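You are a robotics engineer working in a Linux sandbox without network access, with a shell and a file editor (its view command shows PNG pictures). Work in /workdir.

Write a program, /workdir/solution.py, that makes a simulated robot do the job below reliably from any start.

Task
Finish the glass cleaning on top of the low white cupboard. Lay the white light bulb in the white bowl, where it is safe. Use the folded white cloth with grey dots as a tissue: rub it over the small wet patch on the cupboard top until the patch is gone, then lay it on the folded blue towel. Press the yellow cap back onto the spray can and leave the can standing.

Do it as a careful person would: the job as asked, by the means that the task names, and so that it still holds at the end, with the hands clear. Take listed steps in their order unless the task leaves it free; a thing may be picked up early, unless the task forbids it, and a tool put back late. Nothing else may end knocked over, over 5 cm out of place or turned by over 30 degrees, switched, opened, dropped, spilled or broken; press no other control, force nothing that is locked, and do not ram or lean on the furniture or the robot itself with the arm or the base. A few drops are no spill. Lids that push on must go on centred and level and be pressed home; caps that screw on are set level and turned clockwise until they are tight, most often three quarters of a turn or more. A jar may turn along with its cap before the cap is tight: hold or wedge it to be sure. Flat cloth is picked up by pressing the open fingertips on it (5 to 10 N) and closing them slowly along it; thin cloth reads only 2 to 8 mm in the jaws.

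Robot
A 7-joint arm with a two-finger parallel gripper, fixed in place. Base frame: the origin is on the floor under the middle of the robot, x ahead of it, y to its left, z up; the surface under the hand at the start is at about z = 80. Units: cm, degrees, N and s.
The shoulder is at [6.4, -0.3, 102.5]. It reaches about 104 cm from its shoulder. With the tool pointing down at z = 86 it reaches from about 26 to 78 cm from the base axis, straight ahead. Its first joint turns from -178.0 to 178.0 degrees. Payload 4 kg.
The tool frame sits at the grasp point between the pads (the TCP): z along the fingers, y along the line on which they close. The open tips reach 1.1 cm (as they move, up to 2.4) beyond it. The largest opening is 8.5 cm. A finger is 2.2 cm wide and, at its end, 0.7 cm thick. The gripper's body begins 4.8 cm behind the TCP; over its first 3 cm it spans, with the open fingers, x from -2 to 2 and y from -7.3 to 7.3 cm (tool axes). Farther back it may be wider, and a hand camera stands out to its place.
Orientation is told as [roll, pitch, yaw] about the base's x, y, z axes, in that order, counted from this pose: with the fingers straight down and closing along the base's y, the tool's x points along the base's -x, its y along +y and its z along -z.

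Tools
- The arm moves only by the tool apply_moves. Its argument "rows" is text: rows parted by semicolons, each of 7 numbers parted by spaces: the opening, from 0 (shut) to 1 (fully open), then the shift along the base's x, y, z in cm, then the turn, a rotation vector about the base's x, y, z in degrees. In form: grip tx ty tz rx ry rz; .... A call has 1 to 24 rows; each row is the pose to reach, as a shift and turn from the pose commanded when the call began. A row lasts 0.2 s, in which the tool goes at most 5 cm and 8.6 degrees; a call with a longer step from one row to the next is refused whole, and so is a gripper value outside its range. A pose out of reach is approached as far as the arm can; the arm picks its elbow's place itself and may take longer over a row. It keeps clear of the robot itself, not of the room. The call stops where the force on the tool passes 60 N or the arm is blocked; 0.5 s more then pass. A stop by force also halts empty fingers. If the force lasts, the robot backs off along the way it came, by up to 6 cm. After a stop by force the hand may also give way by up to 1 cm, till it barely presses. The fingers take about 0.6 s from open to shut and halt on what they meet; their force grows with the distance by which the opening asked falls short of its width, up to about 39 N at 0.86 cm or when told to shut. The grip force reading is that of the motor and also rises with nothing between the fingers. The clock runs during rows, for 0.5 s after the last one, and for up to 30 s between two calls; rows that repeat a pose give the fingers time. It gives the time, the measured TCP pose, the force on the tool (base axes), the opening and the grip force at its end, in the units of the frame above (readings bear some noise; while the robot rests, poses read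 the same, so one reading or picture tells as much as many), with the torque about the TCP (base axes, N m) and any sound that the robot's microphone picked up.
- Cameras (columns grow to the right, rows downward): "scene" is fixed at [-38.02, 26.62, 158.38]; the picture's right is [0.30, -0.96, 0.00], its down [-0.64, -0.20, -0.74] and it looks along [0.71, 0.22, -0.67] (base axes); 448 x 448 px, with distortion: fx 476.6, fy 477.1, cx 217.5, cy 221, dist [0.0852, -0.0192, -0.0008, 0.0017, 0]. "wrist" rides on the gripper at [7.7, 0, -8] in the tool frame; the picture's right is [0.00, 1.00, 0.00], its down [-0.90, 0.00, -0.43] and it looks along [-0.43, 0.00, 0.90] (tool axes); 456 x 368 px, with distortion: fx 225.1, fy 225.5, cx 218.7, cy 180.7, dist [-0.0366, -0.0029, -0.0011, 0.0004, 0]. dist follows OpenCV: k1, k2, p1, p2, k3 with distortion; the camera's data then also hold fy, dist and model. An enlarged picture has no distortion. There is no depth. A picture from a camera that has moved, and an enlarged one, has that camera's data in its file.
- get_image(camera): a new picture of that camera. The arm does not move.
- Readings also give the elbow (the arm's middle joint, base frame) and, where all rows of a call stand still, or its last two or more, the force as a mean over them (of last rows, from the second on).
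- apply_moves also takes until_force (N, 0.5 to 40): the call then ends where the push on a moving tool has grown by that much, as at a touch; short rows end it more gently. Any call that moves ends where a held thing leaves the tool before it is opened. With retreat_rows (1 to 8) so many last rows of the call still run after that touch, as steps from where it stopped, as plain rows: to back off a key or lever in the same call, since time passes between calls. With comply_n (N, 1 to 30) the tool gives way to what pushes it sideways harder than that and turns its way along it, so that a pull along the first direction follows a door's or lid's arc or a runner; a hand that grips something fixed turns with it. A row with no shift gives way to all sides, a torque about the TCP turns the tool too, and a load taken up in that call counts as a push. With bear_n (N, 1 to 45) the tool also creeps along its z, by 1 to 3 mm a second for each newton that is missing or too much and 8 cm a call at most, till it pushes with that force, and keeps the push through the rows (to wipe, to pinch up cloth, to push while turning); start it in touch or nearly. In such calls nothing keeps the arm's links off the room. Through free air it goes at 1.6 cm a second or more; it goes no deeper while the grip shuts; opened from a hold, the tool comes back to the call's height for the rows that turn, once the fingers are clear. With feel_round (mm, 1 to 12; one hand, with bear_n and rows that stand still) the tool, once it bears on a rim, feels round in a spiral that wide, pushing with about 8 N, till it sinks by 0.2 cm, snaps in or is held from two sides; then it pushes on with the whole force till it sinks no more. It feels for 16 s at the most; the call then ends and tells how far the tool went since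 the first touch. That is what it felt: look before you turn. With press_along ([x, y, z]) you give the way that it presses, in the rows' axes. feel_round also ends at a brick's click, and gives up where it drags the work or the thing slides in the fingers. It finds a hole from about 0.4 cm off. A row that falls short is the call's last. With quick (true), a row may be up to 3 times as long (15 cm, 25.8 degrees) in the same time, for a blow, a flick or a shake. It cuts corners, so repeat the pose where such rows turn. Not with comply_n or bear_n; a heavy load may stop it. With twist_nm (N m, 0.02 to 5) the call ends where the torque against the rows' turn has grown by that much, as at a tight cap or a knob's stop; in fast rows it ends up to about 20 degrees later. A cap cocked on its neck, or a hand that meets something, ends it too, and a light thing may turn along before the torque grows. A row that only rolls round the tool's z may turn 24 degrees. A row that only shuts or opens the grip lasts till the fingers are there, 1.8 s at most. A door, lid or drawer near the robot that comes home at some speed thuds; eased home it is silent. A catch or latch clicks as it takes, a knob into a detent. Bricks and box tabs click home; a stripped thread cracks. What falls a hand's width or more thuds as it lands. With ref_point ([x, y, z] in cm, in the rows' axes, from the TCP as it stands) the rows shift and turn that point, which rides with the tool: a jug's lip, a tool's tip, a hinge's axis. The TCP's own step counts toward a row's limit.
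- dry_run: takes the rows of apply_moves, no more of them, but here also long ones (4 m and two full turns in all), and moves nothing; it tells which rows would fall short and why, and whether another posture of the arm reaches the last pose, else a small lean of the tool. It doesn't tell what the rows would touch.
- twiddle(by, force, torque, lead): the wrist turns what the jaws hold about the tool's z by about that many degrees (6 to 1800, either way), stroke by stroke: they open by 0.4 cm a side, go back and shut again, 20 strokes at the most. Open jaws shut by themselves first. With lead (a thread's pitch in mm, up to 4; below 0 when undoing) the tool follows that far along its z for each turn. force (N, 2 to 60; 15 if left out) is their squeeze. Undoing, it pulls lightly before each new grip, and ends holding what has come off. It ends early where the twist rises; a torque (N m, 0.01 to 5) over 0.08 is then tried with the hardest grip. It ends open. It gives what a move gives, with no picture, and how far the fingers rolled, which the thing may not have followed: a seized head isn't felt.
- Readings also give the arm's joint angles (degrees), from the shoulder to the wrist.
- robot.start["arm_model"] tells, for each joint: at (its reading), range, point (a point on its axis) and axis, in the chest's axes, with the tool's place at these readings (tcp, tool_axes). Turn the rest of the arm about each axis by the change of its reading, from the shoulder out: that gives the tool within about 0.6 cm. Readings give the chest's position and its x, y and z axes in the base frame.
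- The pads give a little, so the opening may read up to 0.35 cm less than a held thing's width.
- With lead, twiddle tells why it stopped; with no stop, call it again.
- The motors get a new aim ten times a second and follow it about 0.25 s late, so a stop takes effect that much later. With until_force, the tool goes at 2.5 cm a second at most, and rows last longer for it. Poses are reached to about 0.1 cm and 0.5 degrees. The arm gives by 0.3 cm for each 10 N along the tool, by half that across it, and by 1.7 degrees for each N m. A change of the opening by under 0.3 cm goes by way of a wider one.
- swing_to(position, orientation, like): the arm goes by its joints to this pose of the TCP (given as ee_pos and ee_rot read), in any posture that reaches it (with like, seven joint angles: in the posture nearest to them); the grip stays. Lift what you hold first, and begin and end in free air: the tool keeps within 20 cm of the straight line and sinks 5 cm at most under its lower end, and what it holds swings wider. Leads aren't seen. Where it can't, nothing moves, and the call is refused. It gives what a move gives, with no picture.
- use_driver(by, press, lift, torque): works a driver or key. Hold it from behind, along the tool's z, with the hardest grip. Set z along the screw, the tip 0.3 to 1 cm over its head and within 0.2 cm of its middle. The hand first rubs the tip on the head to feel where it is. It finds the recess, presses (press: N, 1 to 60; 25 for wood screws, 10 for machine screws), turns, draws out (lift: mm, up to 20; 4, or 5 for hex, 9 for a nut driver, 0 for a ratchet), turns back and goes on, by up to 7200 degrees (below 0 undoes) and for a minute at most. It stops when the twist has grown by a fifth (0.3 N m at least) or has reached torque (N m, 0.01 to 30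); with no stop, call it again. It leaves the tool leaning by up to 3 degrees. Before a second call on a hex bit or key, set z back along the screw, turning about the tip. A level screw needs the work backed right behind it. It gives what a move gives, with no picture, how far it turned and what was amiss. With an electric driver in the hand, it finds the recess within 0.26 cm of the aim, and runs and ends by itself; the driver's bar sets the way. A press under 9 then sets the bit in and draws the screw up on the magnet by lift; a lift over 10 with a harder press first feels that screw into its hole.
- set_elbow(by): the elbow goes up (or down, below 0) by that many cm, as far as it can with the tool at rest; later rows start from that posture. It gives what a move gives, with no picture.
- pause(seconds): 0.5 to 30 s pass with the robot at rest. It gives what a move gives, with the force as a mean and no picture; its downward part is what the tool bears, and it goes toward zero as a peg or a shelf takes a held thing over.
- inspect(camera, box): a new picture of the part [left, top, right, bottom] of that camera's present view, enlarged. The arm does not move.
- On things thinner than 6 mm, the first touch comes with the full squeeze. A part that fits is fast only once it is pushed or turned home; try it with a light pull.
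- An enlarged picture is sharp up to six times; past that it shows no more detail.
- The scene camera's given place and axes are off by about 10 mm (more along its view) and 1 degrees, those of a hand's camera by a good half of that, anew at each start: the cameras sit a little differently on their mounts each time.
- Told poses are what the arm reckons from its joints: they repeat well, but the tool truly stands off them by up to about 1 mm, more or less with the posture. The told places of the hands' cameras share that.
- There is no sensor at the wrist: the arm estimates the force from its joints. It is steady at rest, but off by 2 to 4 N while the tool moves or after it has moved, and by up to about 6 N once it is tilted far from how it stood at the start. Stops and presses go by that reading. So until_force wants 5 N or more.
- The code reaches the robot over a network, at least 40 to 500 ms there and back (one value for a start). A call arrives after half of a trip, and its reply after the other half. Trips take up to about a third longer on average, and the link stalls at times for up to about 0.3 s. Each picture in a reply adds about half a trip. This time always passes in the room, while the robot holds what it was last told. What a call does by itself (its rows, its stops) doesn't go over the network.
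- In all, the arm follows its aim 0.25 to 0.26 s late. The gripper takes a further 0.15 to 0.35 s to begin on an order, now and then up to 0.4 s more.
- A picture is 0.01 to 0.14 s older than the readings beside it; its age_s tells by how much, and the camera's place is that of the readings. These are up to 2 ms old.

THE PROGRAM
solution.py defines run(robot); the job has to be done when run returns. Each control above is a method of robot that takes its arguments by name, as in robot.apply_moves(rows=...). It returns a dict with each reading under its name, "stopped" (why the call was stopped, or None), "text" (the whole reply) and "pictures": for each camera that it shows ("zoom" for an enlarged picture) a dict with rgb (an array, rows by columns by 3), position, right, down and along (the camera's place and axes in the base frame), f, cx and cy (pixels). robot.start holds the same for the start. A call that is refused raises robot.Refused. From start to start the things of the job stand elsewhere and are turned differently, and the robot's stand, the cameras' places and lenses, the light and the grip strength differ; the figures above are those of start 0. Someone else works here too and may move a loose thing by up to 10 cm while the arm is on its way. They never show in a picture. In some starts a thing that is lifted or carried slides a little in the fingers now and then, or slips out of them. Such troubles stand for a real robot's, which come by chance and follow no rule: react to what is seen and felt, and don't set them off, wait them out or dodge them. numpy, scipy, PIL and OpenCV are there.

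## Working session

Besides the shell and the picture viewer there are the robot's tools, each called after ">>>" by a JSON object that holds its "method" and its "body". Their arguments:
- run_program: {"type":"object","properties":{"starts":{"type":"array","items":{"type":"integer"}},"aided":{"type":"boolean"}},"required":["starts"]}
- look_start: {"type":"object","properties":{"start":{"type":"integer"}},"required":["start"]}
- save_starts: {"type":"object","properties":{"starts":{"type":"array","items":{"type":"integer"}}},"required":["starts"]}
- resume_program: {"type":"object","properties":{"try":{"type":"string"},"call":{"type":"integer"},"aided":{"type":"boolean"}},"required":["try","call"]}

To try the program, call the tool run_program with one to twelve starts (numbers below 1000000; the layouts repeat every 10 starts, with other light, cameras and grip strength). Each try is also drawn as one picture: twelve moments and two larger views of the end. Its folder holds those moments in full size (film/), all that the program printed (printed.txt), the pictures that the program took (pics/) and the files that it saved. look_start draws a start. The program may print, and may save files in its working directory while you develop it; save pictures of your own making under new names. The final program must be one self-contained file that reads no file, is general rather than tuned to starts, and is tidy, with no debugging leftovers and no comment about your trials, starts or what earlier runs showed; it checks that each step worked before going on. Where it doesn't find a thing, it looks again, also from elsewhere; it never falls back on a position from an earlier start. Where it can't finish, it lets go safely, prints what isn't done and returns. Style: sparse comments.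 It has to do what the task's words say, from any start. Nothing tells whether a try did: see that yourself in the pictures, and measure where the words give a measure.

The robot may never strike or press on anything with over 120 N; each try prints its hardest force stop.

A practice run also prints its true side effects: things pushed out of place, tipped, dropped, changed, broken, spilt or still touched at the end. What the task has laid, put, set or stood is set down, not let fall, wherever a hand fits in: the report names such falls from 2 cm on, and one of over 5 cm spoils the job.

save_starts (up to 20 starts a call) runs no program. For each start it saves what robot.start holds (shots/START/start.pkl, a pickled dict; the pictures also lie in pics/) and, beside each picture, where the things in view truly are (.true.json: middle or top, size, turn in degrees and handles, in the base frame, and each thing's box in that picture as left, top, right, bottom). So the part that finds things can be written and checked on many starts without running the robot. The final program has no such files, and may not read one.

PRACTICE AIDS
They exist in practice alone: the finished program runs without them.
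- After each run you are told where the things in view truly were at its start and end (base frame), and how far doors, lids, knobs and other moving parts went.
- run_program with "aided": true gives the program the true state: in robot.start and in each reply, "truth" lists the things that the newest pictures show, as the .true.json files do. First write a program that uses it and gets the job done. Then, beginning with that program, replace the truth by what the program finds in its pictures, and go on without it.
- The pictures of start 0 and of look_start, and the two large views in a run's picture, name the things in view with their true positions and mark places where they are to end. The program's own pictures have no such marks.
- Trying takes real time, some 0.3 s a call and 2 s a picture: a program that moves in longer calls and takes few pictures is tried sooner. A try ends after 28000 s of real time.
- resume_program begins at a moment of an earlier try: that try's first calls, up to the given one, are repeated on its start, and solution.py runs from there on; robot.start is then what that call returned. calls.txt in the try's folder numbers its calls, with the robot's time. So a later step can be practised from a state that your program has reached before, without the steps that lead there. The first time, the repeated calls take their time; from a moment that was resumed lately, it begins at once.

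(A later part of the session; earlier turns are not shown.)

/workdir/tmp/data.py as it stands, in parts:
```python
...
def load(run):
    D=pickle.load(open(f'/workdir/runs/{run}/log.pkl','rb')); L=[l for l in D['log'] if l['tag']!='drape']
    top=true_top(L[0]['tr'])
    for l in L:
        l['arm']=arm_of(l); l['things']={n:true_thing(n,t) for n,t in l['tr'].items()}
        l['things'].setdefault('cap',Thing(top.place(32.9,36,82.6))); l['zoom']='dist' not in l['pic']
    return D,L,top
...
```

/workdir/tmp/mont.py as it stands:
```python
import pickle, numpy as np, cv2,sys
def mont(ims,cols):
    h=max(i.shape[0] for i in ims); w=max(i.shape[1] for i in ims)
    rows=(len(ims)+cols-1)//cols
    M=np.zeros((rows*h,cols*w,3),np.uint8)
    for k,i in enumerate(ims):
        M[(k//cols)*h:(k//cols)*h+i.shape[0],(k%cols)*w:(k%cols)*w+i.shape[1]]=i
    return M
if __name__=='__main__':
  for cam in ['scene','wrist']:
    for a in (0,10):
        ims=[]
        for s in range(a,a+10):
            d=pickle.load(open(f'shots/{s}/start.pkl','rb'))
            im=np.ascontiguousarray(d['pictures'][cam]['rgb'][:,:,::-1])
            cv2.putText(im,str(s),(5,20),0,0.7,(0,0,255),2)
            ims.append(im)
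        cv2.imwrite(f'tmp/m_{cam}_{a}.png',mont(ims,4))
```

```bash
cd /workdir; cat tmp/data.py tmp/cache.py tmp/d6.py tmp/t5.py tmp/calls.py tmp/ml.py; ls runs runs/017_start49; cat runs/017_start49/printed.txt
```

```text
import pickle,sys,glob,time,os,json
from types import SimpleNamespace as NS
sys.path.insert(0,'/workdir/tmp'); from mont import mont
for f in PARTS: exec(open(f'/workdir/dev/{f}.py').read())
np.set_printoptions(linewidth=200,suppress=True,precision=2)
_s=open('/workdir/dev/aided.py').read(); exec(_s[_s.index('def true_thing'):])
if 'Thing' not in globals(): exec(_s[_s.index('class Thing'):_s.index('NAMES')])
def arm_of(l): return NS(pose=(np.array(l['pos']),Rotation.from_euler('xyz',l['ee_rot'],degrees=True).as_matrix()@TOOL_DOWN),width=l['w'])
def load(run):
    D=pickle.load(open(f'/workdir/runs/{run}/log.pkl','rb')); L=[l for l in D['log'] if l['tag']!='drape']
    top=true_top(L[0]['tr'])
    for l in L:
        l['arm']=arm_of(l); l['things']={n:true_thing(n,t) for n,t in l['tr'].items()}
        l['things'].setdefault('cap',Thing(top.place(32.9,36,82.6))); l['zoom']='dist' not in l['pic']
    return D,L,top
RUNS=[f'017_start{k}' for k in range(40,50)]+['016_start30','016_start34']
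def bgr(v,gain=1.3): return np.clip(v.picture['rgb'][:,:,::-1]*gain,0,255).astype(np.uint8).copy()
def dots(im,v,p,col=(0,0,255),S=1):
    for x,y in v.pixels(np.reshape(p,(-1,3))): cv2.circle(im,(int(round(((x+.5)*S-.5)*16)),int(round(((y+.5)*S-.5)*16))),14,col,-1,cv2.LINE_AA,4)
# cached calibrated views for finder work
def all_views(zoom=False):
    mounts=pickle.load(open('/workdir/tmp/mounts3.pkl','rb'))
    for run in RUNS:
        D,L,top=load(run)
        for i,l in enumerate(L):
            if l['zoom']!=zoom: continue
            v=View(l['pic'],l['arm']); v.remount(mounts[run]); v.hide_fingers(); l['run']=run; l['i']=i; l['top']=top; l['start']=D['start']
            yield v,l
PARTS=['p1_base','p2a_view','p2b_mount','p3_plan','p2c_find']; exec(open('tmp/data.py').read()); exec(open('tmp/cache.py').read())
want=sys.argv[1:]; res=[]; T={}; ims=[]
ORDER=['cap','can','cloth','towel','bulb','bowl']
for v0,l in all_views():
    if l['w']<8 and l['tag']=='towel': continue
    W=World(l['start']); W.top=l['top']; W.things.update(l['things']); l['things']['patch']=Thing(W.top.place(15,66))
    for F in FINDERS:
        name,signs,rough,step,share,least=F
        if signs.__name__[:-6] not in want: continue
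        if signs is valve_signs and l['tag'] not in('can','cap','survey'): continue
        v=copy.copy(v0)
        for n,t in l['things'].items():
            if n==name or n=='patch': continue
            held=norm(t.at-l['pos'])<5
            if held or name=='patch' or ORDER.index(n)<ORDER.index(name): v.hide(hull(n,t))
        t=time.time(); th,q=locate(v,W,F); T.setdefault(signs.__name__,[]).append(time.time()-t)
        tr=l['things'].get(name)
        if tr is None: continue
        d=flat(th.at-tr.at)
        vs=copy.copy(v0); vs.raw=vs.channels=None; qt=climb(lambda t,r:agreement(signs(v,*[x[:,None] for x in W.resting(name,t)],r),share),[*tr.at[:2],bearing(tr.axis)],[.2,.2,2],step*np.linspace(.5,.3,5))[1]
        res.append(dict(qt=qt,s=signs.__name__,run=l['run'],i=l['i'],tag=l['tag'],w=l['w'],q=q,d=d,dy=(bearing(th.axis)-bearing(tr.axis)+180)%360-180,loc=W.top.local(th.at),held=norm(tr.at-l['pos'])<5,v=vs,th=th,name=name))
for s in T:
    R=[r for r in res if r['s']==s]; tol=2.5 if s=='wet_signs' else 1.5
    good=[r for r in R if norm(r['d'])<tol and not r['held']]; bad=[r for r in R if norm(r['d'])>=tol and not r['held']]
    print('==',s,'t %.2f'%np.mean(T[s]),'good',len(good),'bad',len(bad))
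    for tag in sorted({r['tag'] for r in R}):
        g=[r for r in good if r['tag']==tag]; b=[r for r in bad if r['tag']==tag]
        e=np.array([norm(r['d']) for r in g]); dy=np.array([abs(r['dy']) if s[:4]!='towe' else abs(askew(r['dy'])) for r in g])
        print('  %-7s'%tag,'good',len(g),np.percentile([r['q'] for r in g],[0,10,50]) if g else '','err',np.percentile(e,[50,100]) if g else '','yaw',np.percentile(dy,[50,100]) if g and s[:4] in('bulb','clot','towe') else '','| bad',len(b),np.sort([r['q'] for r in b])[::-1][:4])
    print('  worst',[(r['run'][-2:],r['i'],'%.2f/%.2f'%(r['q'],r['qt']),'%.1f'%norm(r['d'])) for r in sorted(bad,key=lambda r:-r['q'])[:6]])
    own=[r for r in R if r['tag']==r['name'] and not r['held']]
    for r in sorted(bad,key=lambda r:-r['q'])[:4]+sorted(own,key=lambda r:r['q']-norm(r['d']).clip(0,2)*.2)[:4]:
        im=bgr(r['v']); dots(im,r['v'],hull(r['name'],r['th']) if r['name']!='patch' else r['th'].at+2*ring(12)); cv2.putText(im,'%s:%d %s q%.2f d%.1f'%(r['run'][-2:],r['i'],s[:5],r['q'],norm(r['d'])),(5,16),0,.5,(0,0,255)); ims.append(im)
cv2.imwrite('tmp/e_%s.png'%want[0],mont(ims,4))
import pickle,json,time,sys,collections
exec(open('solution.py').read())
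from types import SimpleNamespace as NS
rng=np.random.default_rng(int(sys.argv[2]) if len(sys.argv)>2 else 0)
def setup(s,move):
    st=pickle.load(open(f'shots/{s}/start.pkl','rb')); st['truth']=json.load(open(f'shots/{s}/pics/000_scene.true.json'))['things']
    r=Spy(NS(start=st,Refused=Exception)); job=Aided(r); job.world.top=top=true_top(r.tr)
    for n,t in r.tr.items(): job.things[n]=true_thing(n,t)
    job.things['cap']=Thing(top.place(32,36,82.6)); note=''
    if move:
        name=rng.choice(['bulb','bulb','can','cap','bowl']); th=job.things[name]
        for _ in range(200):
            at=th.at+rng.uniform(3,10)*heading(rng.uniform(0,360)); axis=turn(UP,rng.uniform(-30,30))@th.axis
            pts={'bulb':lambda:revolved(at,axis,BULB),'can':lambda:at+UP*3+2.8*ring(12),'cap':lambda:at+2.85*ring(12),'bowl':lambda:np.concatenate([at+UP*h+r*ring(24) for h,r in BOWL])}[name]()
            if top.margin(pts).min()>1 and min(distance_to(n,t,pts).min() for n,t in job.things.items() if n!=name)>1.5: break
        job.things[name]=Thing(at,axis); note=f'{name}->{top.local(at).round(1)}'
    return job,note
def rt(job,a,b,shape,skip=(),low=0.):
    t=time.time(); w=next(filter(None,(job.world.route(a,b,shape,skip,low,room) for room in (2.5,1.8,1.0))),None)
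    if w is None: raise Failure('no route')
    return f"{len(w)-2}v z{max(p[2] for p,_ in w):.0f} {time.time()-t:.1f}s"
for k in range(int(sys.argv[1])):
    s=k%10; job,note=setup(s,k>=10); top=job.world.top; out=[]
    try:
        b=job.things['bulb']; look=job.pose_above(b.at,22.)
        at,rot,back,w=job.plan_bulb_grip(); out.append('tilt %.0f'%angle(rot[:,2],-UP)); out.append(rt(job,look,(at+back,rot),hand_points(w)))
        job.arm.at,job.arm.rot=at,rot; c=(b.at-at)@rot; ax=b.axis@rot
        a2,r2=job.plan_bulb_rest(c,ax)
        out.append(rt(job,(at+1.5*UP+0.1*back,rot),(a2+9*UP,r2),np.concatenate([hand_points(5.8),revolved(c,ax,BULB)]),('bulb',),1.0))
    except Failure as e: out.append('BULB FAIL '+str(e)+str(top.local(b.at).round(1)))
    job.things['bulb']=Thing(job.things['bowl'].at+4*UP,heading(0.))
    try:
        cap=job.things['cap']; look=job.pose_above(cap.at,22.)
        at,rot,back,w=job.plan_cap_grip(); out.append('| cap tilt %.0f'%angle(rot[:,2],-UP)); out.append(rt(job,look,(at+back,rot),hand_points(w)))
        c=(cap.at-at)@rot; load=revolved(c,rot[2],[(-2.6,CAP_RADIUS),(2.6,CAP_RADIUS)]); a2,r2=job.plan_cap_seat(rot,c)
        out.append(rt(job,(at+2*UP,rot),(a2+5*UP-7*unit(flat(r2[:,0])),r2),np.concatenate([hand_points(5.6),load]),('cap',)))
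    except Failure as e: out.append('CAP FAIL '+str(e))
    print(s,note,'  '.join(out),flush=True)
import sys,pickle,numpy as np
D=pickle.load(open(f'/workdir/runs/{sys.argv[1]}/log.pkl','rb')); a,b=int(sys.argv[2]),int(sys.argv[3]); things=sys.argv[4:]
skip=('stopped', 'text', 'clock', 'ee_pos', 'ee_rot', 'wrist_force', 'moment', 'gripper_width', 'grip_force', 'joint angles', 'elbow', 'chest position', 'chest axes', 'truth', 'pictures', 'arm_model',"joints allow a turn about the tool's z of",'mean force')
for c in D['calls']:
    if a<=c['n']<=b:
        r=c['r']; kw=dict(c['kw']); rows=kw.pop('rows','').split(';')
        t=' '.join(f"{n}:{c['tr'][n]['centre']},{c['tr'][n]['yaw']:.0f},{c['tr'][n]['tilt']}" for n in things if n in c['tr'])
        if 'ee_pos' not in r: print(c['n'],c['name'],t); continue
        print(c['n'],r['clock'],len(rows),[round(float(x),1) for x in rows[-1].split()],kw or '',r['ee_pos'],'F',r['wrist_force'],'w',r['gripper_width'],r['grip_force'],'' if things else ('q',[round(x) for x in r['joint angles']]),(r['stopped'] or '')[:45],{k:str(v)[:150] for k,v in r.items() if k not in skip and not k.startswith('stopped')} or '',t)
import sys,pickle,numpy as np,cv2
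sys.path.insert(0,'/workdir/tmp')
from mont import mont
# usage: ml.py out cols run:idx,idx ...
out=sys.argv[1]; cols=int(sys.argv[2]); ims=[]
for a in sys.argv[3:]:
    run,_,idx=a.partition(':')
    L=pickle.load(open(f'/workdir/runs/{run}/log.pkl','rb'))['log']
    sel=range(len(L)) if not idx else [j for i in idx.split(',') for j in ([int(i)] if i.lstrip('-').isdigit() else [k for k,l in enumerate(L) if l['tag']==i])]
    for i in sel:
        im=np.ascontiguousarray(L[i]['pic']['rgb'][:,:,::-1])
        im=np.clip(im*1.35,0,255).astype(np.uint8)
        cv2.putText(im,f"{run.split('start')[-1]}:{i} {L[i]['tag']}",(5,16),0,0.5,(0,0,255),1)
        ims.append(im)
cv2.imwrite(out,mont(ims,cols))
runs:
002_start0
003_start0
003_start9
004_start6
005_start0
006_start0
007_start0
008_start6
009_start6
010_start6
011_start6
012_start6
013_start7
014_start20
014_start27
014_start29
015_start6
016_start30
016_start34
017_start40
017_start41
017_start42
017_start43
017_start44
017_start45
017_start46
017_start47
017_start48
017_start49

runs/017_start49:
calls.txt
film
film.png
log.pkl
pics
printed.txt
solution.py
stow_bulb ok; call 28 t 59.2
wipe ok; call 86 t 203.9
  MOVED cloth [49.0, -3.1, 89.2] -58.0 -> [48.5, -3.2, 86.5] -56.0 0 call 122 hand [34.45, -5.43, 91.42]
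lay_cloth ok; call 127 t 312.4
  call 146 snap stopped in row 14: the force on the tool changed by as much  [68.61, 29.47, 99.24] 
fit_cap ok; call 151 t 350.9
{'bulb': ([32.4, 15.0, 83.7], 17), 'bowl': ([32.3, 15.0, 84.0], 0), 'cloth': ([10.5, 20.8, 86.5], 0), 'towel': ([11.0, 21.0, 82.7], 0), 'can': ([30.3, 53.4, 89.7], 0), 'cap': ([30.3, 53.4, 99.0], 0)}
```

View /workdir/start0/pics/000_scene.png

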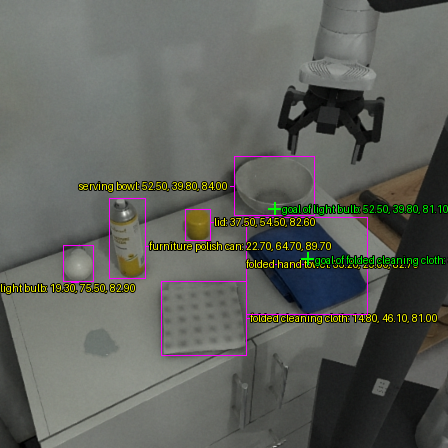

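```bash
cd /workdir && cat tmp/d9.py; python3 - <<'E'
import pickle
for k in (40,43,46):
    L=pickle.load(open(f'runs/017_start{k}/log.pkl','rb'))['log']
    print([(i,l['tag'],round(l['w'],2)) for i,l in enumerate(L)])
E
python3 tmp/ml.py tmp/a.png 4 017_start40:towel,drape 017_start43:towel,drape 017_start46:towel,drape
```

```text
PARTS=['p1_base','p2a_view','p2b_mount','p3_plan','p2c_find']; exec(open('tmp/data.py').read())
mounts=pickle.load(open('tmp/mounts3.pkl','rb'))
for run in RUNS:
    D,L,top=load(run); out=[]
    for i,l in enumerate(L):
        if l['zoom'] or not(l['w']<6.5 and l['tag'] in('cap','can')): continue
        v=View(l['pic'],l['arm']); v.remount(mounts[run]); at,rot=l['arm'].pose; tc=l['things']['cap'].at
        c,q=locate_held_cap(v,at-0.3*UP); A=np.array([unit(flat(rot[:,0])),rot[:,1],UP])
        out.append('cap %s err %s q%.2f'%(A@(c-at),A@(c-tc),q))
        if l['tag']=='can':
            W=World(D['start']); W.top=top; W.things.update(l['things'])
            for vv in (v,View(L[i+1]['pic'],l['arm'])):
                vv.remount(mounts[run]); th,q=locate(vv,W,FINDERS[2],l['things']['can'].at); e=th.at-l['things']['can'].at
                out.append('can err %s q%.2f rel %s'%((A@e)[:2],q,(A@(e-(c-tc)))[:2]))
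    print(run[-2:],' | '.join(out))
[(0, 'first', 8.52), (1, 'survey', 8.52), (2, 'survey', 8.52), (3, 'bulb', 8.52), (4, 'bulb_zoom', 8.52), (5, 'bulb', 7.4), (6, 'bulb_zoom', 7.4), (7, 'bowl', 5.76), (8, 'bulb', 8.52), (9, 'bulb_zoom', 8.52), (10, 'patch', 8.52), (11, 'cloth', 8.52), (12, 'cloth', 8.52), (13, 'cloth', 8.52), (14, 'cloth', 8.52), (15, 'cloth', 8.52), (16, 'cloth', 8.52), (17, 'patch', 8.52), (18, 'towel', 8.52), (19, 'cloth', 8.52), (20, 'cloth', 8.52), (21, 'towel', 2.04), (22, 'drape', 2.04), (23, 'drape', 3.56), (24, 'cloth', 8.52), (25, 'cap', 8.52), (26, 'cap_zoom', 8.52), (27, 'cap', 8.52), (28, 'cap_zoom', 8.52), (29, 'cap', 5.68), (30, 'cap_zoom', 5.68), (31, 'can', 5.68), (32, 'can_zoom', 5.68), (33, 'cap', 8.48), (34, 'cap_zoom', 8.48)]
[(0, 'first', 8.53), (1, 'survey', 8.53), (2, 'survey', 8.53), (3, 'bulb', 8.53), (4, 'bulb_zoom', 8.53), (5, 'bulb', 8.53), (6, 'bulb_zoom', 8.53), (7, 'bowl', 5.77), (8, 'bulb', 8.53), (9, 'bulb_zoom', 8.53), (10, 'patch', 8.53), (11, 'cloth', 8.53), (12, 'cloth', 8.53), (13, 'cloth', 8.53), (14, 'cloth', 8.53), (15, 'cloth', 8.53), (16, 'cloth', 8.47), (17, 'cloth', 8.47), (18, 'patch', 8.47), (19, 'towel', 8.47), (20, 'cloth', 8.47), (21, 'cloth', 8.47), (22, 'towel', 2.03), (23, 'drape', 2.03), (24, 'drape', 3.57), (25, 'cloth', 8.53), (26, 'cap', 8.53), (27, 'cap_zoom', 8.53), (28, 'cap', 8.53), (29, 'cap_zoom', 8.53), (30, 'cap', 5.68), (31, 'cap_zoom', 5.68), (32, 'can', 5.68), (33, 'can_zoom', 5.68), (34, 'cap', 8.47), (35, 'cap_zoom', 8.47)]
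[(0, 'first', 8.51), (1, 'survey', 8.51), (2, 'survey', 8.51), (3, 'bulb', 8.51), (4, 'bulb_zoom', 8.51), (5, 'bulb', 8.51), (6, 'bulb_zoom', 8.51), (7, 'bowl', 5.76), (8, 'bulb', 8.51), (9, 'bulb_zoom', 8.51), (10, 'patch', 8.51), (11, 'cloth', 8.51), (12, 'cloth', 8.51), (13, 'cloth', 8.51), (14, 'cloth', 8.48), (15, 'cloth', 8.48), (16, 'cloth', 8.48), (17, 'patch', 8.48), (18, 'towel', 8.48), (19, 'cloth', 8.48), (20, 'cloth', 8.48), (21, 'towel', 2.05), (22, 'drape', 2.05), (23, 'drape', 3.55), (24, 'cloth', 8.51), (25, 'cap', 8.51), (26, 'cap_zoom', 8.51), (27, 'cap', 8.51), (28, 'cap_zoom', 8.51), (29, 'cap', 5.63), (30, 'cap_zoom', 5.63), (31, 'can', 5.63), (32, 'can_zoom', 5.63), (33, 'cap', 8.51), (34, 'cap_zoom', 8.51)]
```

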